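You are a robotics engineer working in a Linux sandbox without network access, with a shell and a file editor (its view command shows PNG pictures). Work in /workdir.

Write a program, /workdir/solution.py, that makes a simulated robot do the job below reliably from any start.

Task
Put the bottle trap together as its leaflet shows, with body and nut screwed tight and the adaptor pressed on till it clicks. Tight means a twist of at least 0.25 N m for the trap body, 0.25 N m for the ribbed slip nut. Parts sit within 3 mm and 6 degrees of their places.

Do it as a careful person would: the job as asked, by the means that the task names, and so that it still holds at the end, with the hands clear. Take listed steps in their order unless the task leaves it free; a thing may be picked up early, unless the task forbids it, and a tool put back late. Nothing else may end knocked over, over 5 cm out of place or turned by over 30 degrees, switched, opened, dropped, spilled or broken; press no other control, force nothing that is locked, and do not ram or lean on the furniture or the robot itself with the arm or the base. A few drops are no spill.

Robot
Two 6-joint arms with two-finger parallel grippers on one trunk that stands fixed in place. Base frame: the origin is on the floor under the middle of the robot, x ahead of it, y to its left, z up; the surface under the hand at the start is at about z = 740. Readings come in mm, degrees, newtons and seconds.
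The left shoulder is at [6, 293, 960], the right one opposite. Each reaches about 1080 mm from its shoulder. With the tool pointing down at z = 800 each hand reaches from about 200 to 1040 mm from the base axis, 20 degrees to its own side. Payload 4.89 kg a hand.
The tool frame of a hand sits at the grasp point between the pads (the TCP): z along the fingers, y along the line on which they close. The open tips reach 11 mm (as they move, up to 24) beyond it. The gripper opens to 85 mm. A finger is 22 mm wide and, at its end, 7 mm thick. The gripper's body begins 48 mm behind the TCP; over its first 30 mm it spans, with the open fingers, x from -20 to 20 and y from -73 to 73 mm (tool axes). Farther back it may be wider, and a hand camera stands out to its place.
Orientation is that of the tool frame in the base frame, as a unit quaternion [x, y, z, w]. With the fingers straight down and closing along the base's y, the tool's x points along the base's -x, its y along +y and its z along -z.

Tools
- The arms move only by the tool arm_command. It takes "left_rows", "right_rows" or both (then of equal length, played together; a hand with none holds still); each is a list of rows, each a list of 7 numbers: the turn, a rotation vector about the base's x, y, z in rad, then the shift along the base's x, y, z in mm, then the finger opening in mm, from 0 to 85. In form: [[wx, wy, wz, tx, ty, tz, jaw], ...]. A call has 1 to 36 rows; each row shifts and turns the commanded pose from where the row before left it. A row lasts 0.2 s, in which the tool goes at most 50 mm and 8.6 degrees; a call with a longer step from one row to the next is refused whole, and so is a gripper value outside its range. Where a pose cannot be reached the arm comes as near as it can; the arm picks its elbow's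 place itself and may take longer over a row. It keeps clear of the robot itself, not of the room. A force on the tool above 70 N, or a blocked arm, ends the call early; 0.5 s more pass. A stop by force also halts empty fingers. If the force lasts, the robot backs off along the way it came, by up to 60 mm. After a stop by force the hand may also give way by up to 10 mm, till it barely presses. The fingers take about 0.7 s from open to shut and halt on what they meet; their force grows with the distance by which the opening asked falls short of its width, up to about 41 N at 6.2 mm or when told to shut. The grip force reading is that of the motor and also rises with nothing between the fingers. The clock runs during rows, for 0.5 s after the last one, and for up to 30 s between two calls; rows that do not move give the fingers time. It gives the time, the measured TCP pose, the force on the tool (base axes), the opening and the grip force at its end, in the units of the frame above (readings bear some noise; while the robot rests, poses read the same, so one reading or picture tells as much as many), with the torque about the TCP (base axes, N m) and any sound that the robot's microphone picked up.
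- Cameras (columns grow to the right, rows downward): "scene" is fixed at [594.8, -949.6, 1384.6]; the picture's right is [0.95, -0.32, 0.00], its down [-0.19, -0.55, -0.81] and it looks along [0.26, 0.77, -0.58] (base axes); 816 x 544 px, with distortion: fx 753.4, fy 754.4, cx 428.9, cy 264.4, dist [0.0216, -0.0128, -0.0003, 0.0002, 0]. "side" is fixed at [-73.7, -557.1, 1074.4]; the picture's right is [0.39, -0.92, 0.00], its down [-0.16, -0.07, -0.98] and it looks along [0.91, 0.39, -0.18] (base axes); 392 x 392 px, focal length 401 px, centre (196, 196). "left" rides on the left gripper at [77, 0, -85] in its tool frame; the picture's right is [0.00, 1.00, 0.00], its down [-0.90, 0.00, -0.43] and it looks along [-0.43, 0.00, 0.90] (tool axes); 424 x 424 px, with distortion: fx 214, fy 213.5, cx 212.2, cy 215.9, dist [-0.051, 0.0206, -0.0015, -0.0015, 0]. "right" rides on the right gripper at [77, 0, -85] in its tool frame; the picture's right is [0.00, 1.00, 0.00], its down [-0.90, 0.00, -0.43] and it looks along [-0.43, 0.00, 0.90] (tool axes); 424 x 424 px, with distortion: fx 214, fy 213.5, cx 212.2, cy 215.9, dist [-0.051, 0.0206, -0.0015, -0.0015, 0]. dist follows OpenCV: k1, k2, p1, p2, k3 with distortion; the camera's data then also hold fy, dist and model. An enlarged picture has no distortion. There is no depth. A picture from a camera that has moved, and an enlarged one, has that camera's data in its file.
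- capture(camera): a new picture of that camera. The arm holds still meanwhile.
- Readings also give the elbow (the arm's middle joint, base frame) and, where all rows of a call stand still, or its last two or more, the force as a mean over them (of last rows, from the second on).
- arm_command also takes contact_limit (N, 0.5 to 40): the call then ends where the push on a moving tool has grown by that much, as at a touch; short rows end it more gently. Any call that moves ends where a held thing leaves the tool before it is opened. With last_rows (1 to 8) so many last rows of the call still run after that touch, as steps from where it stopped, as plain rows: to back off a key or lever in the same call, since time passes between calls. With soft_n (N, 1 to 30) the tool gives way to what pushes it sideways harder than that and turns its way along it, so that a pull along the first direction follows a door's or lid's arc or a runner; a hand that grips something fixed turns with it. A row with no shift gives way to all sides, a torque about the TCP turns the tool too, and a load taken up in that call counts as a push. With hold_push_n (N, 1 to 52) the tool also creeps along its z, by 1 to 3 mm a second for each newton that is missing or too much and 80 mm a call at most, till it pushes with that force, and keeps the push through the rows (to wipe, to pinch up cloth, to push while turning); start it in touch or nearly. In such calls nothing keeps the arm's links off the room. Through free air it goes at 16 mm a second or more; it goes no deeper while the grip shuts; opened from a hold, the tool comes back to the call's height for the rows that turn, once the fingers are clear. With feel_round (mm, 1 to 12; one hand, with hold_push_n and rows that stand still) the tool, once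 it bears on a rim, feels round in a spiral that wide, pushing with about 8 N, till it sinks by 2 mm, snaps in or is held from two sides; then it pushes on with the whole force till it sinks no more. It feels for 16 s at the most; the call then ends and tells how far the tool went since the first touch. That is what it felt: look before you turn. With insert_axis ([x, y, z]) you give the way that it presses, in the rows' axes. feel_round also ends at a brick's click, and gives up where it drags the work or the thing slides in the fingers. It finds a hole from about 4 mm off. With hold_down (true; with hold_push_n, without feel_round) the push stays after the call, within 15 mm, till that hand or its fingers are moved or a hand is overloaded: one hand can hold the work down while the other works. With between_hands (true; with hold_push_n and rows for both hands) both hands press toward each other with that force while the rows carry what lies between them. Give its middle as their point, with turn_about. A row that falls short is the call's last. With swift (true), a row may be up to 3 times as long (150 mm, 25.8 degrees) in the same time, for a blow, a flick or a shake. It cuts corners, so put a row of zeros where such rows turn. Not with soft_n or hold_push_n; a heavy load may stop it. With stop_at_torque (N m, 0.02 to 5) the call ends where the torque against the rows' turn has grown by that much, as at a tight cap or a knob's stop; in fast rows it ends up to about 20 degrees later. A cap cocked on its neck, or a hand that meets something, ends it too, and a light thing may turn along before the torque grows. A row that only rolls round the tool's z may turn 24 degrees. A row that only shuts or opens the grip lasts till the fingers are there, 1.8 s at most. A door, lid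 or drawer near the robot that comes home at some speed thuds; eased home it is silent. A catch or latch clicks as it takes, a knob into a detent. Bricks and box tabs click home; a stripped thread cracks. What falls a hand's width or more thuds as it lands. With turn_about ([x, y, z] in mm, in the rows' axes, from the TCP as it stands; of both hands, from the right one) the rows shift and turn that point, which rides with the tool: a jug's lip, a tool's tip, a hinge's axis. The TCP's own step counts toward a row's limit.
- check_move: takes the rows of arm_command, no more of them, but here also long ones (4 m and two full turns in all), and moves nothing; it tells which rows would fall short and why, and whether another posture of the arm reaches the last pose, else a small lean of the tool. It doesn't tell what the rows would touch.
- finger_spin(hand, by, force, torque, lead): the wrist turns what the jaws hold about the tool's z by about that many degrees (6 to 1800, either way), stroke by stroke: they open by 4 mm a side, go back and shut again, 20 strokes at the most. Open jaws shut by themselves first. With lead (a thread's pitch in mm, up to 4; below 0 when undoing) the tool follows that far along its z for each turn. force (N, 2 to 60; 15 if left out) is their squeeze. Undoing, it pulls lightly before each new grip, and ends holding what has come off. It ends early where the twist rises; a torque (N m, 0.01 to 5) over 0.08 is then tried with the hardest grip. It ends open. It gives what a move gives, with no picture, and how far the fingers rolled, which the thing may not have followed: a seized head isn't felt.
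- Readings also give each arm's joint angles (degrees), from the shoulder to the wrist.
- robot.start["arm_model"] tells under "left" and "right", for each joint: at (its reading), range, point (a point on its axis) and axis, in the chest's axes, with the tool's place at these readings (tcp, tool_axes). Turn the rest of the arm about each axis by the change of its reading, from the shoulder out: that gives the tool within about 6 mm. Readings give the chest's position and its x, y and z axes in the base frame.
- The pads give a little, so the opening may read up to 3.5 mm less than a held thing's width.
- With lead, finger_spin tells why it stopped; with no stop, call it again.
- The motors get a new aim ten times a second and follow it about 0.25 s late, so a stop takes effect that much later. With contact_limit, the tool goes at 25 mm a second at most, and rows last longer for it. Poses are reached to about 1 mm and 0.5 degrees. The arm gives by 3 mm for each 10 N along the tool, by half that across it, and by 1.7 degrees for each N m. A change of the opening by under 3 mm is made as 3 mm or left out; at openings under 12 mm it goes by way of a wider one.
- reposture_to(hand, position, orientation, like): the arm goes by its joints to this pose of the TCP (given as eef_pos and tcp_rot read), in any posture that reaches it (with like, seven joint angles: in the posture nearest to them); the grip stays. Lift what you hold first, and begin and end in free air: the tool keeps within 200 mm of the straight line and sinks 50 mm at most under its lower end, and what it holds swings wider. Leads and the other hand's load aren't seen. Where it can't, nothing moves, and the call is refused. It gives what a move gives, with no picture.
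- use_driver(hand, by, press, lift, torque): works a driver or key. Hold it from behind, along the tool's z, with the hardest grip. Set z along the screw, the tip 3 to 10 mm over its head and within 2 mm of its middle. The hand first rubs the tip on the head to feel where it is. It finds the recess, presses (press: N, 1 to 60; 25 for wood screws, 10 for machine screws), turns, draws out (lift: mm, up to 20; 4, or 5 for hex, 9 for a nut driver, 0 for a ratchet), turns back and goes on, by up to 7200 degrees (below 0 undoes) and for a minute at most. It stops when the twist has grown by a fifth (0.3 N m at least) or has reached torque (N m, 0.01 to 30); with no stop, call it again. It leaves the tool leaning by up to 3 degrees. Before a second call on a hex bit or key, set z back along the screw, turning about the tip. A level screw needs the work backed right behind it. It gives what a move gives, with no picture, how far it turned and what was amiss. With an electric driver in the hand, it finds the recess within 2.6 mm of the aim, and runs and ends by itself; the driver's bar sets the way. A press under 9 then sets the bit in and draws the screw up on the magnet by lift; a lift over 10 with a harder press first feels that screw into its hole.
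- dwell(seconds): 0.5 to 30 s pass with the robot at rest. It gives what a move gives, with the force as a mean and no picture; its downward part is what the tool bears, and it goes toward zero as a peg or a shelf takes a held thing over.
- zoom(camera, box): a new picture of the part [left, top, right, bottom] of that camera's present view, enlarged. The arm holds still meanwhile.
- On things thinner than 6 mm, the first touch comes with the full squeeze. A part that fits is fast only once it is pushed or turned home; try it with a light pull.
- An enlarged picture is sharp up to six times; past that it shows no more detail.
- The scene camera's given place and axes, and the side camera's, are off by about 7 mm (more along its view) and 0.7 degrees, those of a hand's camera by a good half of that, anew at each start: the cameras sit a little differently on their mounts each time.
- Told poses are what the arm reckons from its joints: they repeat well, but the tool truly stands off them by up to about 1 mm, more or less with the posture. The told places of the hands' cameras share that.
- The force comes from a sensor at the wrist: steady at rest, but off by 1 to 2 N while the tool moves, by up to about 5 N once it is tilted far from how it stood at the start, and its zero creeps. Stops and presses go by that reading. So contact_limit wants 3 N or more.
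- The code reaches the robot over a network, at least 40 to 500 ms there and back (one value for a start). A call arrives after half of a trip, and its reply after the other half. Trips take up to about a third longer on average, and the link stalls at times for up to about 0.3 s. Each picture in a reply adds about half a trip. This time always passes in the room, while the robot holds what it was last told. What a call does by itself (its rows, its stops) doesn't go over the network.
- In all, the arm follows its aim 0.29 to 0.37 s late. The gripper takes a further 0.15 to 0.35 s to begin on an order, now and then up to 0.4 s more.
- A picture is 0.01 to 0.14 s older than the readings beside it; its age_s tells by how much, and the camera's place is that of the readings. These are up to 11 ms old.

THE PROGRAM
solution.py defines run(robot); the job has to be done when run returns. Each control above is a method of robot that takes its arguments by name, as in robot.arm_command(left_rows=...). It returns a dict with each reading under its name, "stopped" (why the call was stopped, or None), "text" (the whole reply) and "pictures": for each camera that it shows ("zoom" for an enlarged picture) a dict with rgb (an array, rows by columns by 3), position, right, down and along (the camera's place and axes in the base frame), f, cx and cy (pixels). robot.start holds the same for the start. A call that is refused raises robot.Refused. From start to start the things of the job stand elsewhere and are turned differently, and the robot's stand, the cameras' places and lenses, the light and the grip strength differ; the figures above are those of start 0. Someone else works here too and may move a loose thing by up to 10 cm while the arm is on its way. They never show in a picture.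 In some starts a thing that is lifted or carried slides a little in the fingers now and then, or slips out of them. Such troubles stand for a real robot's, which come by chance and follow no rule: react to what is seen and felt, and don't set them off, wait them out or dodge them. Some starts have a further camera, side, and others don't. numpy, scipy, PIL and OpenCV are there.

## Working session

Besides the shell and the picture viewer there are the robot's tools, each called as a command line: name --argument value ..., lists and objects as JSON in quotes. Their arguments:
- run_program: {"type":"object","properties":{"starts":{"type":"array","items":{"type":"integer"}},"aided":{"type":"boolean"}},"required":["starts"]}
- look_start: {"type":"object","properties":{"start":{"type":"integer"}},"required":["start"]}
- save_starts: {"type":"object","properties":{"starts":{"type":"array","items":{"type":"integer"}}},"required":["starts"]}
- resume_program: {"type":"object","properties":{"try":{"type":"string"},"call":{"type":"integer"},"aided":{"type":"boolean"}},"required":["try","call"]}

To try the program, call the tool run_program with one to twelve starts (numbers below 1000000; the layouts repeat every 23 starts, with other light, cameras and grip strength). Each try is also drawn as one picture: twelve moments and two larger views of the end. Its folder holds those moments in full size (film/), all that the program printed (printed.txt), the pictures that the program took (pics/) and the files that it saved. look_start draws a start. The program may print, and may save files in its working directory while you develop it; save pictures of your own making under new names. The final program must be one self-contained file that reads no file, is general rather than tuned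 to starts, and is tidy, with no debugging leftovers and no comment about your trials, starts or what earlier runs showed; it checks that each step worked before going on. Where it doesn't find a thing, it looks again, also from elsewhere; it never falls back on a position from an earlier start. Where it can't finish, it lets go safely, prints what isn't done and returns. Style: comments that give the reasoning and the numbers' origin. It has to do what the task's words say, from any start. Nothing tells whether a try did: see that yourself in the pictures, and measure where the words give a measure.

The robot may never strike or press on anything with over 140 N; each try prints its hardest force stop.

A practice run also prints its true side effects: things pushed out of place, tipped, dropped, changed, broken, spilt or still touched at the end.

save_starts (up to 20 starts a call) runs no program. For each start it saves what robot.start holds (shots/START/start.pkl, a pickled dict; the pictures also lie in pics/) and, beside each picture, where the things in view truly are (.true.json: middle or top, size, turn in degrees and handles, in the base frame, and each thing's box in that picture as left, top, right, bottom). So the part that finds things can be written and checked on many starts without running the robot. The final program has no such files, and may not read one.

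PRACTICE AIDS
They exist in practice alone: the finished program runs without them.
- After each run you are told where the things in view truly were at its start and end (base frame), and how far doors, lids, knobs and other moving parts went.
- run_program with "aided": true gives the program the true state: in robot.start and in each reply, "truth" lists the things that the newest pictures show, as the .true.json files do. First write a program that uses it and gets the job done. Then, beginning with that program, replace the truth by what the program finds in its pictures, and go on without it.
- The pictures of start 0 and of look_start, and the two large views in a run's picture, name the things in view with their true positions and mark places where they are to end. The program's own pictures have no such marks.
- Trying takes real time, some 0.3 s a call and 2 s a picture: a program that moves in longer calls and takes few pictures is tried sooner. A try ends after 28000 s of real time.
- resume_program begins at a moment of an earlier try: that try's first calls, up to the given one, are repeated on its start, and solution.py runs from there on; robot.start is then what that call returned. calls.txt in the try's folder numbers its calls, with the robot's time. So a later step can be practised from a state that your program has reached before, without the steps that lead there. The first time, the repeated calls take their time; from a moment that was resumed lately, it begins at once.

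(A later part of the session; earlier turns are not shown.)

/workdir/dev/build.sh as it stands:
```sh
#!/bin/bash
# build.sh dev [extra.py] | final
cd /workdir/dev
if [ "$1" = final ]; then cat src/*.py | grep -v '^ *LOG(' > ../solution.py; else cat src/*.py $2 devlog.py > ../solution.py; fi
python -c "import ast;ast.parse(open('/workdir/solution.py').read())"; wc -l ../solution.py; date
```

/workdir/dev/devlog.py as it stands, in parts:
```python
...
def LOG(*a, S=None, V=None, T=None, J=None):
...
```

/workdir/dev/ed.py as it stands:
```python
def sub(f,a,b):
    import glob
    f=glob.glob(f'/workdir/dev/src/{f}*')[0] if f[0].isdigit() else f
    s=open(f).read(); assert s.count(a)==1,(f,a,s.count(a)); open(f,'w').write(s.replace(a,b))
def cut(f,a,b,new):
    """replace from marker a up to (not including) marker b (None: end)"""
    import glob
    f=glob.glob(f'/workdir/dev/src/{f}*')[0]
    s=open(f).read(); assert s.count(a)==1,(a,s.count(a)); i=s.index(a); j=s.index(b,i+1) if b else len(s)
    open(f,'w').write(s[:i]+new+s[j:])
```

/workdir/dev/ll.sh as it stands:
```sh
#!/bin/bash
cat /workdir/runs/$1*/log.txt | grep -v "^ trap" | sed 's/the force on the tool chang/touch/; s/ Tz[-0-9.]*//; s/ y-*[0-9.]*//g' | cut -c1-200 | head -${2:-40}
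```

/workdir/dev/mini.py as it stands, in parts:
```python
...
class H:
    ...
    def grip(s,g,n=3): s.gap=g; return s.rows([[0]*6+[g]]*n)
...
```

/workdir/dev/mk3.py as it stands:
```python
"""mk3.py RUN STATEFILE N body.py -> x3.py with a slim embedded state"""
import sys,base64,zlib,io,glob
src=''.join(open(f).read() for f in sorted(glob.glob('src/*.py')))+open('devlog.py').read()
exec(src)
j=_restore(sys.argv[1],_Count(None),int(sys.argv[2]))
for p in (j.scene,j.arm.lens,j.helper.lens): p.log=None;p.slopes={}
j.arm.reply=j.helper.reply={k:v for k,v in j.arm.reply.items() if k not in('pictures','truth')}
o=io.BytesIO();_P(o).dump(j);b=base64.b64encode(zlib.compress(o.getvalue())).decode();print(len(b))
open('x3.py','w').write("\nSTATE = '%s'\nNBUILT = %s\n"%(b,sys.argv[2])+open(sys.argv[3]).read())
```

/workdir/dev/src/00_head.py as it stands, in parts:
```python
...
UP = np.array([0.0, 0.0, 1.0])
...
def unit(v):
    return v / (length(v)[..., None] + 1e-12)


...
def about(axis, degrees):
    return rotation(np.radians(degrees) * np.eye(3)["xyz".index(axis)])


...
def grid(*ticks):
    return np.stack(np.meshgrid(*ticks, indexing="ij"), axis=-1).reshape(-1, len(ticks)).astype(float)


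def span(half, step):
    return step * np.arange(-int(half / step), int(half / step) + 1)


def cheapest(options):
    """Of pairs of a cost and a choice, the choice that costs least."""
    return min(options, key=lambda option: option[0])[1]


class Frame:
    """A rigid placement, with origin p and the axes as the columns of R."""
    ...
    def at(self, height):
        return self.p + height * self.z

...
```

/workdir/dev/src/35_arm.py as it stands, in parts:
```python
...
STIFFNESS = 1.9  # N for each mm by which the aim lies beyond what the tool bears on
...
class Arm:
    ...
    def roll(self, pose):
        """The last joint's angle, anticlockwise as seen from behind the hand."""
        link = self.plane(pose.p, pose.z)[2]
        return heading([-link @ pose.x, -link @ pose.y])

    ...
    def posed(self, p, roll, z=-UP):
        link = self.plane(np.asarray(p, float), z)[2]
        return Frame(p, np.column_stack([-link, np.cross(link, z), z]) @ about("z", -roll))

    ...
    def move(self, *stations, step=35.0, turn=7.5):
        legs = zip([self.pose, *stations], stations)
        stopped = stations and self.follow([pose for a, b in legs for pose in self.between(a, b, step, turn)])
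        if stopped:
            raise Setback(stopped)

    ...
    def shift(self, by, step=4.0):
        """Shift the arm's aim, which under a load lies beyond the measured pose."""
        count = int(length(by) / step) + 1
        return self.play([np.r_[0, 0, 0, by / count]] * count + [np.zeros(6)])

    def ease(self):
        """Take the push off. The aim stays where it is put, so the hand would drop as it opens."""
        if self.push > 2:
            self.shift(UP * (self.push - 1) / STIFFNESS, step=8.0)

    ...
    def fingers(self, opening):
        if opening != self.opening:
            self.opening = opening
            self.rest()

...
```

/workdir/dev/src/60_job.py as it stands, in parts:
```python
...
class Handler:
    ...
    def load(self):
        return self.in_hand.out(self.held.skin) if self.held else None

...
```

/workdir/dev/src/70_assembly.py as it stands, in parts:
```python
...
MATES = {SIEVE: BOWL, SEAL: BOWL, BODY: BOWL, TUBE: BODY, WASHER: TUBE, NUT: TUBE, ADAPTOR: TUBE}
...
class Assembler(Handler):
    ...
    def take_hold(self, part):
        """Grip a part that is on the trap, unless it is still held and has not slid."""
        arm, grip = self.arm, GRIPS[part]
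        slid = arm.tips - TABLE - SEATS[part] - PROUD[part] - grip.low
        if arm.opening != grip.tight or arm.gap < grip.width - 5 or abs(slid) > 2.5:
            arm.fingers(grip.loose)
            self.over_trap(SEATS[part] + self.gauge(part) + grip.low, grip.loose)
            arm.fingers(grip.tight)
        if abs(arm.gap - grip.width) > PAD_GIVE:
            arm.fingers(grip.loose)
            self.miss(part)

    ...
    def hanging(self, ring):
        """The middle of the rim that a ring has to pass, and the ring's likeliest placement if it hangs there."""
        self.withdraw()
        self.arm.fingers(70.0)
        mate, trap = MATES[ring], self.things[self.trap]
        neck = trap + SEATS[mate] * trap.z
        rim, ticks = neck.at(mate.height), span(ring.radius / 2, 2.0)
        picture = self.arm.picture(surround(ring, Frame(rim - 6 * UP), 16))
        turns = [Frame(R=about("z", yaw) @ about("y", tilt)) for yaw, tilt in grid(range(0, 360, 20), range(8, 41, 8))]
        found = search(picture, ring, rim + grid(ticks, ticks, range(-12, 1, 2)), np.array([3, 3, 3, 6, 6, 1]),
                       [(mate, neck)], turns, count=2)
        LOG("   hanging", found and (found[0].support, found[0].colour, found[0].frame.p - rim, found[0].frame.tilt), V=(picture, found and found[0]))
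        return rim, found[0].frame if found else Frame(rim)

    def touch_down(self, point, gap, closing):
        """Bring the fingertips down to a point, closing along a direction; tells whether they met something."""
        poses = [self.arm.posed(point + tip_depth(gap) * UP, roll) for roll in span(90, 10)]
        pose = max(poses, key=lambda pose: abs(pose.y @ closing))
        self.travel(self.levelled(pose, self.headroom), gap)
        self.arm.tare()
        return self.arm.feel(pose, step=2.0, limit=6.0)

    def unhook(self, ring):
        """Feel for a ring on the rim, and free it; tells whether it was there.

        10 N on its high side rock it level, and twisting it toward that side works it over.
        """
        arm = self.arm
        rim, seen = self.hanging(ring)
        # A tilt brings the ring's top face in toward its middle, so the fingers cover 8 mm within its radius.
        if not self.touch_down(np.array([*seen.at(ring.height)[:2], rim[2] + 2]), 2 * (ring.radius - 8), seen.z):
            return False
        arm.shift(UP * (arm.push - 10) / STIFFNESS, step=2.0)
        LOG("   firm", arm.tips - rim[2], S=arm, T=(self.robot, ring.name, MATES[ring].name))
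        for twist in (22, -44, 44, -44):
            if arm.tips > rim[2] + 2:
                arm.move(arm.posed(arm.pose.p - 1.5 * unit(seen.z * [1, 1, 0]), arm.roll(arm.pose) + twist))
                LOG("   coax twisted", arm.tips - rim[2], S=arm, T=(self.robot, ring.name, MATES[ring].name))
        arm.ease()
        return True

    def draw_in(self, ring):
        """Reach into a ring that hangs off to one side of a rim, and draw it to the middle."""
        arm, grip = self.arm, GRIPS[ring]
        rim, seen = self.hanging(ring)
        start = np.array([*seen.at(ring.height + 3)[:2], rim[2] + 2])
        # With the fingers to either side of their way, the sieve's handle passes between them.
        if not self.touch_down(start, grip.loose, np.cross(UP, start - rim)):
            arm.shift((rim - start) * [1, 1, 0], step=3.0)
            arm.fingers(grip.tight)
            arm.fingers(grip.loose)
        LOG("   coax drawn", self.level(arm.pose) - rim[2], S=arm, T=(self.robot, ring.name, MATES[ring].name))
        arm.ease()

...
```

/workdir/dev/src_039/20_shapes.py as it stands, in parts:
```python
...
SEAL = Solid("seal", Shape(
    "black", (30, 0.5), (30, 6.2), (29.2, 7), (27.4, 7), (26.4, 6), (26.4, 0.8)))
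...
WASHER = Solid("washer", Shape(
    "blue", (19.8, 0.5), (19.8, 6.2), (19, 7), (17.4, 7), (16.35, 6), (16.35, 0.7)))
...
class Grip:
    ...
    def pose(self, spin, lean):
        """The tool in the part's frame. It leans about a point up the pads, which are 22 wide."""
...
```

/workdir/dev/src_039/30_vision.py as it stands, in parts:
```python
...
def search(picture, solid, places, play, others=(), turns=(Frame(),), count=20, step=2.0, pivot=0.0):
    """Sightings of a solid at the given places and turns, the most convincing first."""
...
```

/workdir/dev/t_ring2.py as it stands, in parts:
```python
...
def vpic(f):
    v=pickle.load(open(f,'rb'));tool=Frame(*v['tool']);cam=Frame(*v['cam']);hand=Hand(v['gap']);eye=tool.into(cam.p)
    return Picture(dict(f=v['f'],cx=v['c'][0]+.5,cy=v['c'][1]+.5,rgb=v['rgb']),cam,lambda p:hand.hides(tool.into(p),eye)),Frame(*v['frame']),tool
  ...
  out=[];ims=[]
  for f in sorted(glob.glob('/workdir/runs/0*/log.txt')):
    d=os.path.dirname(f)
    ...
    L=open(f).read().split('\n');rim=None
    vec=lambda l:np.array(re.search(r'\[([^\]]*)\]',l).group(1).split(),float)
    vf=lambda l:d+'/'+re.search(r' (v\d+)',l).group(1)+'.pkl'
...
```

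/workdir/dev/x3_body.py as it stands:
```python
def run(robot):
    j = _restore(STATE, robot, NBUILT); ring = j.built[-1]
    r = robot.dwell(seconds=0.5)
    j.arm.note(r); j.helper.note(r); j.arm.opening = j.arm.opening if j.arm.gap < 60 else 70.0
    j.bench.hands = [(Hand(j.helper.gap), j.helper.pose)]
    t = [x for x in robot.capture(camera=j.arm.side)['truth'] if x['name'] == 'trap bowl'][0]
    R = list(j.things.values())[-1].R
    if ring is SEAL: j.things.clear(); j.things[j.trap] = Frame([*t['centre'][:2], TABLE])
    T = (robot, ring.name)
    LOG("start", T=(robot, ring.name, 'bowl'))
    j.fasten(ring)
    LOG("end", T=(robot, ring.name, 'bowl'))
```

resume_program --try "039_start3010" --call 116 --aided true

```text
start 3010: the program crashed; ended at 336 s after 59 calls; force stops 0; side effects: trap bowl is still touched; picture: runs/056_start3010/film.png
truly, at the start (base frame, mm): trap bowl middle [800.0, -333.0, 768.0], turned -40.0 degrees; scrap sieve middle [801.0, -189.0, 775.0], turned -20.0 degrees; bowl seal middle [646.0, -212.0, 743.0], turned -156.0 degrees; inlet tube middle [871.0, -435.0, 785.0], turned 114.0 degrees; tube washer middle [937.0, -241.0, 743.0], turned -133.0 degrees; trap body middle [958.0, -375.0, 780.0], turned 127.0 degrees; ribbed slip nut middle [750.0, -392.0, 752.0], turned -29.0 degrees; waste adaptor middle [680.0, -312.0, 758.0], turned 67.0 degrees; wooden linen tray middle [608.0, -566.0, 751.0], turned -135.0 degrees; hand towel middle [410.0, -668.0, 760.0], its own corners [[505.0, -706.0, 741.0], [473.0, -614.0, 741.0], [255.0, -668.0, 741.0], [425.0, -650.0, 768.0]], 24% lying open
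truly, at the end (base frame, mm): trap bowl middle [731.0, -165.0, 768.0], turned -20.0 degrees; scrap sieve middle [730.0, -166.0, 779.0], turned -94.0 degrees; bowl seal middle [729.0, -168.0, 793.0], turned -74.0 degrees; inlet tube middle [871.0, -435.0, 785.0], turned 114.0 degrees; tube washer middle [937.0, -241.0, 743.0], turned -133.0 degrees; trap body middle [958.0, -375.0, 780.0], turned 127.0 degrees; ribbed slip nut middle [750.0, -392.0, 752.0], turned -29.0 degrees; waste adaptor middle [680.0, -312.0, 758.0], turned 67.0 degrees; wooden linen tray middle [608.0, -566.0, 751.0], turned -135.0 degrees
The seal does not show clearly at its seat.
The seal does not show clearly at its seat.
Traceback (most recent call last):
  File "solution.py", line 1933, in run
    try: _run(_Count(robot))
         ~~~~^^^^^^^^^^^^^^^
  File "solution.py", line 1874, in run
    j.fasten(ring)
    ~~~~~~~~^^^^^^
  File "solution.py", line 1799, in fasten
    return self.seat(part)
           ~~~~~~~~~^^^^^^
  File "solution.py", line 1794, in seat
    remedy(ring)
    ~~~~~~^^^^^^
  File "solution.py", line 1647, in miss
    raise Setback(f"the {part.name} is not on the trap")
<run_path>.Setback: the seal is not on the trap
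```

```bash
cd /workdir; dev/ll.sh 056; cp dev/final_039.py solution.py
```

```text
start {bowl [732, -164] t0 [740, 796]} {seal [723, -173] t38 [764, 820]}
 seat seal 0.32 0.06 0.52 -0.29 {seal [723, -173] t38 [764, 820]}
 hanging (0.61 0.73 [-6.82 -7.49 -7.73] 37.90) v2
 firm 4.72 | #10 t254 z823.2 F[0.3, 0.2, 0.2] g43.6/0   {bowl [731, -165] t0 [740, 796]} {seal [716, -178] t1 [796, 804]}
 coax twisted 4.72 | #12 t256 z823.2 F[0, -0.2, 0.1] g43.6/0   {bowl [731, -165] t0 [740, 796]} {seal [716, -178] t2 [794, 804]}
 coax twisted 4.92 | #14 t259 z823.4 F[0, 0, -0.4] g43.6/0   {bowl [731, -165] t0 [740, 796]} {seal [716, -178] t2 [794, 804]}
 coax twisted 5.22 | #16 t261 z823.7 F[0, 0.4, -0.2] g43.6/0   {bowl [731, -165] t0 [740, 796]} {seal [716, -178] t2 [794, 804]}
 coax twisted 4.92 | #18 t263 z823.4 F[0.3, -0.2, -0.8] g43.6/0   {bowl [731, -165] t0 [740, 796]} {seal [716, -178] t3 [794, 804]}
 seat seal 0.29 0.03 0.51 -0.73 {seal [716, -178] t3 [793, 804]}
 hanging (0.58 0.78 [-14.3 -13.24 -1.35] 2.49) v4
 coax drawn 2.29 | #30 t286 z823.1 F[-0.3, -0.2, -0.1] g24.8/0   {bowl [731, -165] t0 [740, 796]} {seal [728, -168] t29 [771, 816]}
 hanging (0.63 0.71 [-1.48 -1.31 -6.23] 29.63) v5
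 seat seal 0.33 0.19 0.52 -0.47 {seal [728, -168] t28 [771, 816]}
 coax tamp | #46 t316 z816.7 F[0.4, 0.2, 1.1] g56.4/1  touch  {seal [729, -168] t27 [771, 815]}
 coax tamp | #53 t330 z802.5 F[-0.2, 0, 0.1] g56.0/0   {seal [729, -168] t28 [771, 816]}
 seat seal 0.31 0.22 0.52 -0.47 {seal [729, -168] t28 [771, 816]}
CRASH Traceback (most recent call last): File "solution.py", line 1933, in run try: _run(_Count(robot)) ~~~~^^^^^^^^^^^^^^^ File "solution.py", line 1874, in run j.fasten(ring) ~~~~~~~~^^^^^^ File "so
```

```bash
cd /workdir/dev; cat > /tmp/e.py <<'E'
import sys; sys.path.insert(0,'/workdir/dev')
from ed import *
cut('70','''        if not self.touch_down(np.array([*seen.at(ring.height)''','    def draw_in(','''        self.touch_down(np.array([*seen.at(ring.height)[:2], rim[2]]), 2 * (ring.radius - 8), seen.z)
        met = arm.tips > rim[2] + 2
        LOG("   firm", arm.tips - rim[2], S=arm, T=(self.robot, ring.name, MATES[ring].name))
        for twist in (22, -44, 44, -44):
            if arm.tips > rim[2] + 2:
                arm.shift(UP * (arm.push - 10) / STIFFNESS, step=2.0)
                arm.move(arm.posed(arm.pose.p - unit(seen.z * [1, 1, 0]), arm.roll(arm.pose) + twist))
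                LOG("   coax twisted", arm.tips - rim[2], S=arm, T=(self.robot, ring.name, MATES[ring].name))
        arm.ease()
        return met

''')
E
python /tmp/e.py; python mk3.py ../runs/053_start3010/state114_3.pkl 3 x3_body.py && ./build.sh dev x3.py
```

```text
13724
1935 ../solution.py
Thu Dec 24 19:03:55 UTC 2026
```

resume_program --try "039_start3010" --call 116 --aided true

```text
start 3010: the program crashed; ended at 334 s after 56 calls; force stops 0; side effects: trap bowl is still touched; picture: runs/057_start3010/film.png
truly, at the start (base frame, mm): trap bowl middle [800.0, -333.0, 768.0], turned -40.0 degrees; scrap sieve middle [801.0, -189.0, 775.0], turned -20.0 degrees; bowl seal middle [646.0, -212.0, 743.0], turned -156.0 degrees; inlet tube middle [871.0, -435.0, 785.0], turned 114.0 degrees; tube washer middle [937.0, -241.0, 743.0], turned -133.0 degrees; trap body middle [958.0, -375.0, 780.0], turned 127.0 degrees; ribbed slip nut middle [750.0, -392.0, 752.0], turned -29.0 degrees; waste adaptor middle [680.0, -312.0, 758.0], turned 67.0 degrees; wooden linen tray middle [608.0, -566.0, 751.0], turned -135.0 degrees; hand towel middle [410.0, -668.0, 760.0], its own corners [[505.0, -706.0, 741.0], [473.0, -614.0, 741.0], [255.0, -668.0, 741.0], [425.0, -650.0, 768.0]], 24% lying open
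truly, at the end (base frame, mm): trap bowl middle [732.0, -165.0, 768.0], turned -20.0 degrees; scrap sieve middle [731.0, -166.0, 779.0], turned -94.0 degrees; bowl seal middle [728.0, -169.0, 793.0], turned -53.0 degrees; inlet tube middle [871.0, -435.0, 785.0], turned 114.0 degrees; tube washer middle [937.0, -241.0, 743.0], turned -133.0 degrees; trap body middle [958.0, -375.0, 780.0], turned 127.0 degrees; ribbed slip nut middle [750.0, -392.0, 752.0], turned -29.0 degrees; waste adaptor middle [680.0, -312.0, 758.0], turned 67.0 degrees; wooden linen tray middle [608.0, -566.0, 751.0], turned -135.0 degrees
The seal does not show clearly at its seat.
The seal does not show clearly at its seat.
Traceback (most recent call last):
  File "solution.py", line 1933, in run
    try: _run(_Count(robot))
         ~~~~^^^^^^^^^^^^^^^
  File "solution.py", line 1874, in run
    j.fasten(ring)
    ~~~~~~~~^^^^^^
  File "solution.py", line 1799, in fasten
    return self.seat(part)
           ~~~~~~~~~^^^^^^
  File "solution.py", line 1794, in seat
    remedy(ring)
    ~~~~~~^^^^^^
  File "solution.py", line 1647, in miss
    raise Setback(f"the {part.name} is not on the trap")
<run_path>.Setback: the seal is not on the trap
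```

```bash
cd /workdir; dev/ll.sh 057; cp dev/final_039.py solution.py
```

```text
start {bowl [732, -164] t0 [740, 796]} {seal [723, -173] t38 [764, 820]}
 seat seal 0.32 0.06 0.52 -0.29 {seal [723, -173] t38 [764, 820]}
 hanging (0.61 0.73 [-6.82 -7.48 -7.73] 37.91) v2
 firm 11.89 | #9 t253 z830.3 F[0.7, 1.4, 0.6] g44.0/0  touch  {bowl [731, -165] t0 [740, 796]} {seal [721, -175] t26 [773, 815]}
 coax twisted 6.22 | #12 t256 z824.7 F[0.1, 0.2, 0] g43.6/0   {bowl [731, -165] t0 [740, 796]} {seal [718, -179] t4 [792, 805]}
 coax twisted 1.12 | #15 t260 z819.6 F[0.1, 0, -0.1] g43.6/0   {bowl [731, -165] t0 [740, 796]} {seal [717, -180] t3 [795, 806]}
 seat seal 0.27 0.01 0.52 -0.37 {seal [717, -180] t3 [795, 806]}
 hanging (0.52 0.76 [-14.16 -15.08 0.18] 3.92) v4
 coax drawn 2.18 | #27 t283 z823.0 F[0, -0.1, -0.1] g24.4/0   {bowl [731, -165] t0 [740, 796]} {seal [721, -174] t28 [784, 829]}
 hanging (0.30 0.26 [ -4.24 -4.66 -10.36] 11.58) v5
 firm -1.05 | #34 t300 z817.3 F[0.1, 0.4, 0.2] g44.4/0   {bowl [731, -165] t0 [740, 796]} {seal [718, -175] t25 [774, 814]}
 seat seal 0.30 0.04 0.52 -0.56 {seal [719, -175] t25 [774, 814]}
 coax tamp | #43 t314 z813.0 F[-1.6, 1.1, -0.7] g56.8/1  touch  {seal [725, -172] t45 [773, 821]}
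 coax tamp | #50 t328 z801.3 F[-0.2, 0.4, 0.7] g56.8/0   {seal [728, -169] t33 [772, 814]}
 seat seal 0.36 0.20 0.52 -0.38 {seal [728, -169] t33 [772, 814]}
CRASH Traceback (most recent call last): File "solution.py", line 1933, in run try: _run(_Count(robot)) ~~~~^^^^^^^^^^^^^^^ File "solution.py", line 1874, in run j.fasten(ring) ~~~~~~~~^^^^^^ File "so
```

```bash
cd /workdir/dev; cat lib.py | head -40; cat > t_hang.py <<'E'
from t_ring2 import *
import time
vec=lambda l:np.array(re.search(r'\[([^\]]*)\]',l).group(1).split(),float)
cases=[]
for f in sorted(glob.glob('/workdir/runs/0*/log.txt')):
    d=os.path.dirname(f)
    if int(d.split('/')[-1][:3])<49: continue
    L=open(f).read().split('\n')
    for k,l in enumerate(L):
        if l.startswith(' hanging') and ' v' in l:
            vf=d+'/'+re.search(r' (v\d+)',l).group(1)+'.pkl';name=pickle.load(open(vf,'rb'))['name']
            prev=' '.join(L[max(0,k-3):k]);m=re.findall(r'\{%s [^}]* t(\d+)'%name,prev) or re.findall(r'hung (?:\d+ )?(\d+)',prev)
            cases.append((d[-13:],vf,name,vec(l),m and int(m[-1])))
def one(c):
    d,vf,name,off,tilt=c;p,fr,tool=vpic(vf);rim=fr.p-off;ring=SEAL if name=='seal' else WASHER;mate=MATES[ring];neck=Frame(rim-mate.height*UP);ticks=span(ring.radius/2,2.)
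    s=f'{d} {name} {tilt}'
    for count,tl,oth in ((2,range(8,41,8),[]),(4,range(8,41,8),[]),(12,range(4,45,8),[])):
        turns=[Frame(R=about('z',y)@about('y',t)) for y,t in grid(range(0,360,20),tl)]
        t0=time.time();fo=search(p,ring,rim+grid(ticks,ticks,range(-12,1,2)),np.array([3,3,3,6,6,1]),[(mate,neck)],turns,count=count)
        s+=' | %.2f %.2f t%2.0f z%5.1f'%(fo[0].support,fo[0].colour,fo[0].frame.tilt,fo[0].frame.p[2]-rim[2]) if fo else ' | none'
    # height tied to the tilt
    turns=[Frame(-0.28*min(t,26)*UP,about('z',y)@about('y',t)) for y,t in grid(range(0,360,15),range(3,46,6))]
    fo=search(p,ring,rim+grid(ticks,ticks,[-2,0,2]),np.array([3,3,3,6,6,1]),[(mate,neck)],turns,count=4)
    s+=' | %.2f %.2f t%2.0f z%5.1f'%(fo[0].support,fo[0].colour,fo[0].frame.tilt,fo[0].frame.p[2]-rim[2]) if fo else ' | none'
    return s
from multiprocessing import Pool
for s in Pool(4).map(one,cases): print(s)
E
python t_hang.py
```

```text
import glob,sys,time,pickle,os
os.environ['OPENBLAS_NUM_THREADS']='1'
from common import load,loadpic,tframe
for _f in sorted(glob.glob('/workdir/dev/src/*.py')): exec(compile(open(_f).read(),_f,'exec'))
LOG=lambda *a,**k:None
np.set_printoptions(precision=2,suppress=True,linewidth=200)
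BY={p.name:p for p in PARTS}
def truths(th):
    o={}
    for k,t in th.items():
        n=k.split()[-1]
        if n in BY:
            f=Frame(t['centre'][:2]+[TABLE],about('z',t['yaw']))
            o[BY[n]]=f+(-14.2*f.x if n=='body' else 0)
    return o
def overlay(pic,items,W=600,crop=True,sp=2):
    im=(np.exp(pic.log)-20).clip(0,255)[:,:,::-1]
    qs=[]
    for s,f in items:
        P,q,n=pic.trace(s,f,sp);qs.append((q,in_sight(pic,P,[x for x in items if x[0] is not s])))
    if crop and qs: a=np.vstack([q for q,_ in qs]);lo=a.min(0)-10;hi=a.max(0)+10
    else: lo=np.zeros(2);hi=pic.size
    k=W/(hi-lo).max();m=(lo+hi)/2
    im=cv2.warpAffine(im,np.array([[k,0,W/2-k*m[0]],[0,k,W/2-k*m[1]]]),(W,W),flags=cv2.INTER_CUBIC).clip(0,255)
    im=(255*(im/255.)**.65).astype(np.uint8)
    for q,ok in qs:
        for (u,v),o in zip(((q-m)*k+W/2).clip(-99,W+99),ok): cv2.circle(im,(int(u*16),int(v*16)),10,(0,255,255) if o else (0,0,255),-1,cv2.LINE_AA,4)
    return im
def sheet(ims,cols,out='/workdir/dev/m1.png'):
    ims=list(ims)
    while len(ims)%cols: ims.append(ims[0]*0)
    cv2.imwrite(out,np.vstack([np.hstack(ims[k:k+cols]) for k in range(0,len(ims),cols)]))
class Fake:
    def __init__(s,start): s.start=start
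def boxes_on(im,pic,pose,gap,k=1,n=7):
    for j,(lo,hi) in enumerate(zip(*hand_boxes(gap))):
        if j>=n: break
        for m in (1,-1):
            C=grid(*zip(lo,hi));q=pic.pixels(pose.out(C*[1,m,1]))*k
            for a in range(8):
s/050_start12 seal 16 | 0.38 0.30 t 8 z-12.5 | 0.38 0.30 t 8 z-12.5 | 0.59 0.45 t16 z -8.9 | 0.59 0.45 t16 z -8.6
s/050_start12 seal 18 | 0.43 0.64 t33 z -5.3 | 0.43 0.64 t33 z -5.3 | 0.60 0.71 t18 z -7.2 | 0.42 0.73 t37 z -6.7
s/050_start12 seal 22 | 0.73 0.52 t22 z -8.0 | 0.73 0.52 t22 z -8.0 | 0.74 0.51 t22 z -8.9 | 0.74 0.53 t22 z -8.4
s/050_start12 washer 17 | 0.59 0.85 t16 z-12.1 | 0.59 0.85 t16 z-12.1 | 0.59 0.86 t15 z-13.0 | 0.76 0.66 t17 z -7.0
s/050_start12 washer 22 | 0.74 0.88 t22 z -6.7 | 0.74 0.88 t22 z -6.7 | 0.74 0.87 t23 z -6.6 | 0.74 0.88 t23 z -6.6
s/050_start12 washer 3 | 0.76 0.82 t12 z -7.6 | 0.76 0.82 t12 z -7.6 | 0.75 0.83 t13 z -7.1 | 0.76 0.83 t13 z -7.3
s/050_start12 washer 19 | 0.55 0.92 t37 z -6.7 | 0.55 0.92 t37 z -6.7 | 0.51 0.88 t40 z -6.2 | 0.56 0.88 t40 z -6.2
s/050_start12 washer 26 | 0.78 0.91 t26 z -7.1 | 0.78 0.91 t26 z -7.1 | 0.78 0.88 t26 z -6.5 | 0.79 0.90 t26 z -6.9
s/050_start12 washer 6 | 0.78 0.84 t23 z -6.8 | 0.78 0.84 t23 z -6.8 | 0.78 0.85 t23 z -6.9 | 0.78 0.86 t23 z -6.7
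ns/050_start3 seal 22 | 0.66 0.61 t23 z -5.9 | 0.66 0.61 t23 z -5.9 | 0.64 0.61 t24 z -5.9 | 0.65 0.60 t22 z -5.9
ns/050_start3 seal 164 | 0.38 0.39 t22 z-12.4 | 0.38 0.39 t22 z-12.4 | 0.59 0.45 t16 z -9.7 | 0.41 0.44 t47 z -8.5
ns/050_start3 seal 149 | 0.48 0.44 t33 z -2.2 | 0.48 0.44 t33 z -2.2 | 0.41 0.43 t42 z -2.0 | 0.46 0.40 t14 z -0.8
ns/050_start3 seal 145 | 0.34 0.43 t24 z-12.4 | 0.34 0.43 t24 z-12.4 | 0.44 0.48 t32 z -4.7 | 0.37 0.38 t27 z -6.9
ns/050_start3 seal 145 | 0.34 0.41 t25 z -8.1 | 0.63 0.65 t35 z -6.2 | 0.49 0.67 t35 z -7.1 | 0.34 0.54 t39 z -5.3
ns/050_start3 seal 145 | 0.34 0.44 t28 z -7.4 | 0.46 0.67 t36 z-13.3 | 0.64 0.64 t35 z -6.5 | 0.38 0.57 t37 z -7.8
ns/050_start3 seal 145 | 0.35 0.41 t24 z -6.6 | 0.47 0.65 t32 z-12.3 | 0.46 0.47 t32 z -4.9 | 0.40 0.53 t38 z-12.3
ns/050_start3 seal 145 | 0.33 0.46 t35 z-13.2 | 0.62 0.66 t35 z -6.5 | 0.63 0.67 t35 z -6.5 | 0.38 0.41 t26 z -7.0
ns/050_start3 seal 145 | 0.34 0.43 t25 z-12.0 | 0.38 0.51 t32 z -3.5 | 0.46 0.69 t36 z-12.7 | 0.33 0.53 t39 z -5.9
ns/050_start3 seal 145 | 0.33 0.39 t26 z -7.3 | 0.41 0.56 t34 z -2.7 | 0.46 0.68 t36 z-13.4 | 0.32 0.54 t39 z -5.5
ns/050_start3 seal 145 | 0.33 0.40 t24 z-12.6 | 0.61 0.65 t35 z -6.7 | 0.61 0.65 t35 z -6.7 | 0.32 0.40 t30 z -8.6
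ns/050_start3 seal 145 | 0.37 0.37 t25 z-11.1 | 0.66 0.65 t35 z -6.5 | 0.65 0.65 t35 z -6.4 | 0.65 0.66 t35 z -6.8
ns/050_start3 seal 145 | 0.35 0.41 t26 z -7.2 | 0.41 0.66 t34 z-12.0 | 0.61 0.66 t35 z -6.7 | 0.33 0.40 t25 z -7.5
ns/050_start3 seal 145 | 0.32 0.44 t27 z-13.1 | 0.39 0.51 t32 z -2.8 | 0.46 0.69 t36 z-13.1 | 0.32 0.49 t32 z -9.3
ns/050_start3 seal 145 | 0.34 0.39 t28 z-12.0 | 0.62 0.65 t35 z -6.7 | 0.62 0.65 t35 z -6.7 | 0.29 0.41 t41 z -4.8
ns/050_start3 seal 145 | 0.36 0.40 t26 z -6.2 | 0.50 0.68 t34 z-11.8 | 0.65 0.66 t35 z -6.3 | 0.66 0.66 t35 z -6.7
ns/050_start3 seal 145 | 0.35 0.41 t26 z -7.7 | 0.35 0.41 t26 z -7.7 | 0.64 0.66 t35 z -6.5 | 0.34 0.43 t25 z -8.1
ns/050_start3 seal 145 | 0.34 0.44 t24 z-12.6 | 0.65 0.70 t35 z -6.3 | 0.65 0.70 t35 z -6.3 | 0.38 0.44 t26 z -8.0
s/050_start41 seal 18 | 0.66 0.67 t18 z -8.3 | 0.66 0.67 t18 z -8.3 | 0.65 0.66 t17 z -8.4 | 0.65 0.67 t18 z -8.3
s/050_start41 seal 6 | 0.41 0.38 t35 z-13.0 | 0.41 0.38 t35 z-13.0 | 0.36 0.44 t48 z-10.4 | 0.41 0.30 t33 z-10.4
s/050_start41 seal 6 | 0.39 0.29 t31 z-11.4 | 0.39 0.29 t31 z-11.4 | 0.50 0.48 t 3 z-15.0 | 0.37 0.24 t34 z-10.0
s/050_start41 seal 6 | 0.38 0.30 t31 z-11.9 | 0.38 0.30 t31 z-11.9 | 0.39 0.34 t27 z-12.7 | 0.36 0.31 t28 z-10.5
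s/050_start41 seal 6 | 0.37 0.35 t38 z-13.3 | 0.37 0.35 t38 z-13.3 | 0.41 0.35 t43 z-13.2 | 0.39 0.26 t41 z-10.1
s/050_start41 seal 6 | 0.39 0.32 t31 z-11.3 | 0.39 0.32 t31 z-11.3 | 0.41 0.30 t28 z-13.9 | 0.34 0.28 t29 z-10.0
s/050_start41 seal 6 | 0.43 0.44 t 5 z-14.5 | 0.43 0.44 t 5 z-14.5 | 0.42 0.41 t15 z-14.6 | 0.38 0.24 t34 z -7.0
s/050_start41 seal 6 | 0.42 0.45 t 5 z-14.4 | 0.42 0.45 t 5 z-14.4 | 0.43 0.45 t 5 z-14.6 | 0.40 0.29 t31 z-11.3
s/050_start41 seal 6 | 0.38 0.31 t32 z-11.3 | 0.38 0.31 t32 z-11.3 | 0.42 0.31 t24 z-12.6 | 0.39 0.25 t36 z -8.8
s/050_start41 seal 6 | 0.43 0.45 t 5 z-14.6 | 0.43 0.45 t 5 z-14.6 | 0.41 0.45 t 5 z-14.8 | 0.39 0.29 t32 z-11.2
s/050_start41 seal 6 | 0.41 0.34 t23 z-12.9 | 0.41 0.34 t23 z-12.9 | 0.40 0.36 t27 z-12.9 | 0.39 0.28 t26 z-10.6
s/050_start41 seal 6 | 0.44 0.38 t41 z-13.9 | 0.44 0.38 t41 z-13.9 | 0.41 0.37 t43 z-13.0 | 0.36 0.28 t44 z-10.0
s/050_start41 seal 6 | 0.42 0.30 t33 z-11.5 | 0.42 0.30 t33 z-11.5 | 0.43 0.39 t19 z-13.8 | 0.39 0.26 t32 z-10.7
s/050_start41 seal 6 | 0.44 0.37 t22 z-13.1 | 0.44 0.37 t22 z-13.1 | 0.40 0.24 t39 z-11.6 | 0.40 0.27 t39 z-11.3
s/050_start41 seal 6 | 0.40 0.34 t38 z-13.9 | 0.40 0.34 t38 z-13.9 | 0.40 0.33 t37 z-11.9 | 0.38 0.27 t42 z -9.5
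s/050_start41 seal 6 | 0.40 0.29 t40 z-11.4 | 0.40 0.29 t40 z-11.4 | 0.39 0.34 t29 z-12.9 | 0.42 0.33 t42 z-12.3
s/050_start41 seal 5 | 0.52 0.50 t10 z-14.5 | 0.52 0.50 t10 z-14.5 | 0.41 0.39 t34 z-12.4 | 0.38 0.31 t45 z-12.6
s/050_start41 seal 5 | 0.39 0.39 t 7 z-13.1 | 0.39 0.39 t 7 z-13.1 | 0.42 0.27 t27 z-11.5 | 0.37 0.33 t26 z -9.9
s/050_start41 seal 5 | 0.38 0.29 t33 z-10.2 | 0.38 0.29 t33 z-10.2 | 0.48 0.46 t 2 z-15.1 | 0.38 0.28 t41 z-10.8
s/050_start41 seal 5 | 0.43 0.31 t38 z-13.4 | 0.43 0.31 t38 z-13.4 | 0.40 0.33 t28 z-12.6 | 0.39 0.26 t42 z-10.6
s/050_start41 seal 5 | 0.40 0.30 t31 z-11.9 | 0.40 0.30 t31 z-11.9 | 0.45 0.46 t 2 z-14.2 | 0.38 0.24 t33 z-10.4
s/050_start41 seal 5 | 0.42 0.38 t23 z-12.9 | 0.42 0.38 t23 z-12.9 | 0.43 0.37 t22 z-13.0 | 0.38 0.27 t25 z-10.5
s/050_start41 seal 5 | 0.40 0.37 t26 z-12.9 | 0.40 0.37 t26 z-12.9 | 0.40 0.34 t36 z-12.6 | 0.37 0.28 t41 z-10.3
s/050_start41 seal 5 | 0.43 0.37 t23 z-12.9 | 0.43 0.37 t23 z-12.9 | 0.43 0.47 t 2 z-13.1 | 0.42 0.32 t36 z-11.7
s/050_start41 washer 23 | 0.72 0.68 t23 z -6.9 | 0.72 0.68 t23 z -6.9 | 0.73 0.68 t23 z -6.8 | 0.72 0.70 t23 z -6.5
052_start3010 seal 38 | 0.62 0.73 t38 z -9.0 | 0.62 0.73 t38 z -9.0 | 0.62 0.73 t38 z -9.0 | 0.62 0.73 t38 z -8.9
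053_start2041 seal 22 | 0.62 0.49 t22 z -8.4 | 0.62 0.49 t22 z -8.4 | 0.61 0.49 t22 z -8.4 | 0.62 0.48 t22 z -8.4
053_start2041 washer 27 | 0.70 0.92 t26 z -6.7 | 0.70 0.92 t26 z -6.7 | 0.69 0.91 t27 z -6.8 | 0.70 0.92 t27 z -6.7
053_start2041 washer 35 | 0.66 0.76 t35 z -7.8 | 0.66 0.76 t35 z -7.8 | 0.66 0.76 t35 z -7.4 | 0.66 0.77 t35 z -7.7
053_start2041 washer 31 | 0.81 0.91 t28 z -7.2 | 0.81 0.91 t28 z -7.2 | 0.76 0.91 t29 z -6.9 | 0.77 0.89 t33 z -6.9
053_start2041 washer 53 | 0.22 0.16 t31 z-12.1 | 0.28 0.50 t40 z -2.2 | 0.27 0.51 t46 z -0.2 | 0.26 0.63 t44 z -8.2
053_start2041 washer 61 | 0.20 0.34 t38 z -7.7 | 0.20 0.34 t38 z -7.7 | 0.17 0.51 t46 z -4.0 | 0.18 0.37 t44 z -9.3
053_start2041 washer 66 | 0.42 0.69 t13 z-10.2 | 0.42 0.69 t13 z-10.2 | 0.46 0.85 t16 z-10.5 | 0.44 0.86 t18 z-10.1
053_start2041 washer 156 | 0.23 0.00 t33 z-11.8 | 0.23 0.00 t33 z-11.8 | none | 0.20 0.00 t 8 z -4.8
053_start2041 washer 156 | 0.25 0.00 t42 z-12.6 | 0.25 0.00 t42 z-12.6 | none | 0.24 0.00 t46 z -9.7
053_start2041 washer 156 | 0.22 0.00 t40 z-13.3 | 0.22 0.00 t40 z-13.3 | none | 0.23 0.00 t39 z-10.8
053_start2041 washer 156 | 0.21 0.00 t30 z-10.6 | 0.21 0.00 t30 z-10.6 | none | 0.34 0.00 t34 z -8.0
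053_start2041 washer 156 | 0.26 0.00 t42 z-11.8 | 0.26 0.00 t42 z-11.8 | none | 0.21 0.00 t20 z -8.1
053_start2041 washer 156 | 0.25 0.00 t41 z-12.2 | 0.25 0.00 t41 z-12.2 | none | 0.22 0.00 t46 z-10.6
053_start2041 washer 156 | 0.23 0.00 t32 z-11.8 | 0.23 0.00 t32 z-11.8 | none | 0.20 0.00 t 8 z -4.8
053_start2041 washer 156 | 0.23 0.00 t41 z-12.3 | 0.23 0.00 t41 z-12.3 | none | 0.24 0.00 t46 z-10.2
053_start2041 washer 156 | 0.21 0.00 t33 z-12.7 | 0.21 0.00 t33 z-12.7 | none | 0.22 0.00 t42 z-10.1
053_start2041 washer 156 | 0.23 0.00 t32 z-12.0 | 0.23 0.00 t32 z-12.0 | none | 0.23 0.00 t28 z -9.2
053_start2041 washer 156 | 0.23 0.00 t38 z -8.9 | 0.23 0.00 t38 z -8.9 | none | 0.25 0.00 t45 z-10.4
053_start2041 washer 156 | 0.23 0.00 t40 z-12.9 | 0.23 0.00 t40 z-12.9 | none | 0.22 0.00 t46 z-10.9
053_start2041 washer 156 | 0.23 0.00 t32 z-11.9 | 0.23 0.00 t32 z-11.9 | none | 0.31 0.00 t34 z -7.9
053_start2041 washer 156 | 0.22 0.00 t38 z-10.6 | 0.25 0.00 t17 z -3.7 | none | 0.22 0.00 t21 z -8.2
053_start2041 washer 156 | 0.25 0.00 t16 z -3.5 | 0.25 0.00 t16 z -3.5 | none | 0.23 0.00 t40 z -9.1
053_start2041 washer 156 | 0.23 0.00 t32 z-11.8 | 0.23 0.00 t32 z-11.8 | none | 0.21 0.00 t44 z -8.0
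053_start2041 washer 156 | 0.24 0.00 t40 z -7.8 | 0.24 0.00 t14 z -1.9 | none | 0.25 0.00 t46 z-10.4
053_start2041 washer 156 | 0.23 0.00 t15 z -4.4 | 0.23 0.00 t15 z -4.4 | none | 0.24 0.00 t44 z-10.2
053_start2041 washer 156 | 0.23 0.00 t32 z-11.8 | 0.23 0.00 t32 z-11.8 | none | 0.22 0.00 t25 z-10.1
053_start2041 washer 156 | 0.24 0.00 t42 z-12.3 | 0.24 0.00 t42 z-12.3 | none | 0.22 0.00 t40 z -9.8
053_start2041 washer 156 | 0.22 0.00 t41 z-12.1 | 0.22 0.00 t41 z-12.1 | none | 0.22 0.00 t45 z-10.6
053_start2043 seal 21 | 0.59 0.63 t21 z -6.2 | 0.59 0.63 t21 z -6.2 | 0.60 0.64 t21 z -6.3 | 0.60 0.66 t21 z -6.5
053_start2043 washer 28 | 0.76 0.65 t28 z -5.4 | 0.76 0.65 t28 z -5.4 | 0.76 0.65 t28 z -5.4 | 0.60 0.69 t28 z -9.1
053_start2043 washer 27 | 0.74 0.76 t27 z -5.5 | 0.74 0.76 t27 z -5.5 | 0.54 0.87 t24 z-12.3 | 0.74 0.75 t27 z -6.0
053_start2043 washer 21 | 0.77 0.63 t21 z -5.8 | 0.77 0.63 t21 z -5.8 | 0.77 0.64 t21 z -6.0 | 0.77 0.64 t21 z -6.0
053_start2044 washer 21 | 0.75 0.96 t20 z -6.9 | 0.75 0.96 t20 z -6.9 | 0.50 0.88 t40 z -7.0 | 0.49 0.87 t43 z -6.7
053_start2045 seal 20 | 0.30 0.34 t17 z-13.2 | 0.50 0.47 t21 z -7.2 | 0.30 0.44 t22 z -0.0 | 0.29 0.27 t47 z-11.8
053_start2045 washer 22 | 0.68 0.69 t22 z -5.9 | 0.68 0.69 t22 z -5.9 | 0.58 0.92 t19 z-12.7 | 0.69 0.69 t22 z -6.3
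053_start3010 seal 19 | 0.33 0.39 t12 z-13.0 | 0.33 0.39 t12 z-13.0 | 0.45 0.51 t19 z-11.7 | 0.52 0.48 t20 z -7.0
054_start2041 washer 27 | 0.51 0.91 t30 z -7.2 | 0.51 0.91 t30 z -7.2 | 0.50 0.92 t31 z -7.3 | 0.71 0.89 t28 z -6.8
055_start2041 washer 27 | 0.72 0.91 t27 z -6.9 | 0.72 0.91 t27 z -6.9 | 0.72 0.92 t27 z -6.9 | 0.73 0.92 t27 z -6.9
055_start2041 washer 25 | 0.63 0.85 t25 z -7.6 | 0.63 0.85 t25 z -7.6 | 0.44 0.87 t21 z-11.9 | 0.63 0.84 t25 z -7.6
055_start2041 washer 25 | 0.45 0.85 t22 z -6.4 | 0.45 0.85 t22 z -6.4 | 0.42 0.87 t28 z -8.7 | 0.40 0.90 t35 z -9.5
056_start3010 seal 38 | 0.61 0.73 t38 z -7.7 | 0.61 0.73 t38 z -7.7 | 0.61 0.73 t38 z -7.9 | 0.61 0.73 t38 z -7.7
056_start3010 seal 3 | 0.58 0.78 t 2 z -1.3 | 0.58 0.78 t 2 z -1.3 | 0.58 0.76 t 2 z -1.3 | 0.58 0.77 t 2 z -1.3
056_start3010 seal 29 | 0.62 0.70 t29 z -6.3 | 0.62 0.70 t29 z -6.3 | 0.64 0.72 t30 z -6.1 | 0.60 0.73 t28 z -7.0
057_start3010 seal 38 | 0.61 0.73 t38 z -7.7 | 0.61 0.73 t38 z -7.7 | 0.61 0.73 t38 z -7.9 | 0.61 0.73 t38 z -7.7
057_start3010 seal 3 | 0.52 0.76 t 4 z  0.2 | 0.52 0.76 t 4 z  0.2 | 0.51 0.75 t 4 z  0.2 | 0.52 0.75 t 4 z  0.3
057_start3010 seal 28 | 0.29 0.26 t12 z-10.3 | 0.34 0.59 t31 z -0.8 | 0.33 0.59 t28 z -0.8 | 0.38 0.59 t11 z -5.7
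```

```bash
cd /workdir/dev; cmp final_039.py ../solution.py; python - <<'E'
s=open('t_hang.py').read()
a=s.index("    for count,tl,oth");b=s.index("    return s")
s=s[:a]+'''    for count,step in ((2,20),(3,15),(4,15)):
        t0=time.time()
        fo=[x for t in range(4,45,8) for x in search(p,ring,rim+grid(ticks,ticks,range(-12,1,2)),np.array([3,3,3,6,6,1]),[(mate,neck)],[Frame(R=about('z',y)@about('y',t)) for y in range(0,360,step)],count=count)]
        x=max(fo,key=lambda x:x.merit)
        s+=' | %.2f %.2f t%2.0f z%5.1f'%(x.support,x.colour,x.frame.tilt,x.frame.p[2]-rim[2])
    s+=' %.1fs'%(time.time()-t0)
'''+s[b:]
s=s.replace("from multi","cases=[c for c in cases if c[4] and (15<c[4]<60 or c[4]==145 and hash(c[1])%3==0)]\nfrom multi")
open('t_hang.py','w').write(s)
E
python t_hang.py
```

```text
s/050_start12 seal 16 | 0.59 0.45 t16 z -8.9 | 0.59 0.45 t16 z -8.6 | 0.59 0.45 t16 z -8.6 2.5s
s/050_start12 seal 18 | 0.60 0.72 t18 z -7.3 | 0.60 0.71 t19 z -7.4 | 0.60 0.71 t19 z -7.4 2.4s
s/050_start12 seal 22 | 0.75 0.52 t22 z -8.9 | 0.75 0.53 t22 z -8.9 | 0.75 0.53 t22 z -8.9 2.3s
s/050_start12 washer 17 | 0.59 0.86 t15 z-13.0 | 0.75 0.66 t17 z -7.4 | 0.75 0.66 t17 z -7.4 1.3s
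s/050_start12 washer 22 | 0.74 0.88 t23 z -6.5 | 0.74 0.88 t23 z -6.6 | 0.74 0.88 t23 z -6.6 1.2s
s/050_start12 washer 19 | 0.77 0.95 t19 z -7.0 | 0.79 0.96 t18 z -6.9 | 0.79 0.96 t18 z -6.9 1.4s
s/050_start12 washer 26 | 0.79 0.90 t26 z -6.9 | 0.80 0.89 t26 z -6.6 | 0.80 0.89 t26 z -6.6 1.5s
ns/050_start3 seal 22 | 0.66 0.62 t22 z -5.9 | 0.65 0.62 t23 z -5.8 | 0.65 0.62 t23 z -5.8 2.6s
ns/050_start3 seal 145 | 0.33 0.47 t12 z-12.6 | 0.64 0.64 t35 z -6.2 | 0.64 0.64 t35 z -6.2 2.4s
ns/050_start3 seal 145 | 0.37 0.47 t29 z -6.8 | 0.63 0.65 t35 z -6.5 | 0.63 0.65 t35 z -6.5 2.4s
ns/050_start3 seal 145 | 0.37 0.46 t29 z -7.0 | 0.63 0.64 t35 z -6.5 | 0.63 0.64 t35 z -6.5 2.4s
ns/050_start3 seal 145 | 0.32 0.59 t40 z-11.6 | 0.60 0.67 t35 z -6.5 | 0.61 0.68 t35 z -6.7 2.4s
s/050_start41 seal 18 | 0.65 0.67 t18 z -8.0 | 0.65 0.66 t18 z -8.6 | 0.65 0.66 t18 z -8.6 2.2s
s/050_start41 washer 23 | 0.72 0.68 t23 z -6.4 | 0.72 0.70 t23 z -6.4 | 0.72 0.70 t23 z -6.4 1.4s
052_start3010 seal 38 | 0.62 0.73 t38 z -9.0 | 0.61 0.74 t38 z -8.7 | 0.61 0.74 t38 z -8.7 2.4s
053_start2041 seal 22 | 0.61 0.49 t22 z -8.4 | 0.62 0.48 t22 z -8.4 | 0.62 0.48 t22 z -8.4 2.2s
053_start2041 washer 27 | 0.70 0.90 t26 z -6.6 | 0.70 0.92 t27 z -6.7 | 0.70 0.92 t27 z -6.7 1.3s
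053_start2041 washer 35 | 0.66 0.76 t35 z -7.7 | 0.66 0.77 t35 z -7.5 | 0.66 0.77 t35 z -7.5 1.2s
053_start2041 washer 31 | 0.82 0.92 t29 z -7.4 | 0.82 0.94 t32 z -7.2 | 0.82 0.94 t32 z -7.2 1.5s
053_start2041 washer 53 | 0.30 0.69 t43 z -6.7 | 0.34 0.79 t45 z -7.2 | 0.39 0.75 t46 z -4.2 1.0s
053_start2043 seal 21 | 0.60 0.65 t21 z -6.4 | 0.59 0.65 t20 z -6.5 | 0.59 0.65 t20 z -6.5 2.3s
053_start2043 washer 28 | 0.77 0.66 t28 z -5.6 | 0.77 0.64 t28 z -5.7 | 0.77 0.64 t28 z -5.7 1.2s
053_start2043 washer 27 | 0.74 0.75 t27 z -5.8 | 0.74 0.75 t27 z -5.8 | 0.74 0.75 t27 z -5.8 1.3s
053_start2043 washer 21 | 0.77 0.64 t21 z -6.0 | 0.77 0.64 t21 z -6.0 | 0.77 0.64 t21 z -6.0 1.4s
053_start2044 washer 21 | 0.75 0.96 t21 z -7.2 | 0.75 0.97 t20 z -6.9 | 0.75 0.97 t20 z -6.9 1.4s
053_start2045 seal 20 | 0.32 0.36 t16 z-11.5 | 0.30 0.35 t14 z-12.1 | 0.37 0.45 t19 z -5.7 2.2s
053_start2045 washer 22 | 0.57 0.90 t21 z-12.3 | 0.59 0.90 t20 z-12.7 | 0.59 0.90 t20 z-12.7 1.3s
053_start3010 seal 19 | 0.52 0.50 t20 z -7.1 | 0.52 0.48 t20 z -7.1 | 0.53 0.50 t20 z -7.3 2.3s
054_start2041 washer 27 | 0.70 0.92 t27 z -6.9 | 0.71 0.89 t28 z -6.9 | 0.71 0.89 t28 z -6.9 1.5s
055_start2041 washer 27 | 0.72 0.92 t27 z -6.9 | 0.72 0.92 t27 z -6.9 | 0.72 0.92 t27 z -6.9 0.9s
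055_start2041 washer 25 | 0.63 0.84 t25 z -7.5 | 0.63 0.84 t25 z -7.5 | 0.63 0.84 t25 z -7.5 1.4s
055_start2041 washer 25 | 0.70 0.96 t27 z -7.4 | 0.70 0.96 t27 z -7.4 | 0.70 0.96 t27 z -7.4 1.3s
056_start3010 seal 38 | 0.61 0.73 t38 z -7.9 | 0.61 0.72 t38 z -8.0 | 0.61 0.72 t38 z -8.0 1.3s
056_start3010 seal 29 | 0.64 0.72 t30 z -6.1 | 0.64 0.72 t30 z -6.1 | 0.64 0.72 t30 z -6.1 2.0s
057_start3010 seal 38 | 0.61 0.73 t38 z -7.9 | 0.61 0.72 t38 z -8.0 | 0.61 0.72 t38 z -8.0 1.2s
057_start3010 seal 28 | 0.44 0.63 t16 z -6.7 | 0.56 0.67 t23 z -6.0 | 0.56 0.67 t23 z -6.0 1.1s
```

```bash
cd /workdir/dev; cat > /tmp/e.py <<'E'
import sys; sys.path.insert(0,'/workdir/dev')
from ed import *
cut('70','''        turns = [Frame(R=about("z", yaw) @ about("y", tilt)) for yaw, tilt in grid''','    def touch_down(','''        places, found = rim + grid(ticks, ticks, range(-12, 1, 2)), []
        for tilt in range(4, 45, 8):  # One by one, since at a place one tilt can pass for another.
            turns = [Frame(R=about("z", yaw) @ about("y", tilt)) for yaw in range(0, 360, 15)]
            found += search(picture, ring, places, np.array([3, 3, 3, 6, 6, 1]), [(mate, neck)], turns, count=4)
        LOG("   hanging", (f := max(found, key=lambda s: s.merit)) and (f.support, f.colour, f.frame.p - rim, f.frame.tilt), V=(picture, f))
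        return rim, cheapest([(0.0, Frame(rim))] + [(-seen.merit, seen.frame) for seen in found])

''')
sub('70','''            arm.shift((rim - start) * [1, 1, 0], step=3.0)
            arm.fingers(grip.tight)
''','''            arm.fingers(grip.tight)
            arm.shift((rim - start) * [1, 1, 0], step=3.0)
''')
E
python /tmp/e.py; python mk3.py ../runs/053_start3010/state114_3.pkl 3 x3_body.py && ./build.sh dev x3.py
```

```text
13724
1936 ../solution.py
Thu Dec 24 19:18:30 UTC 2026
```

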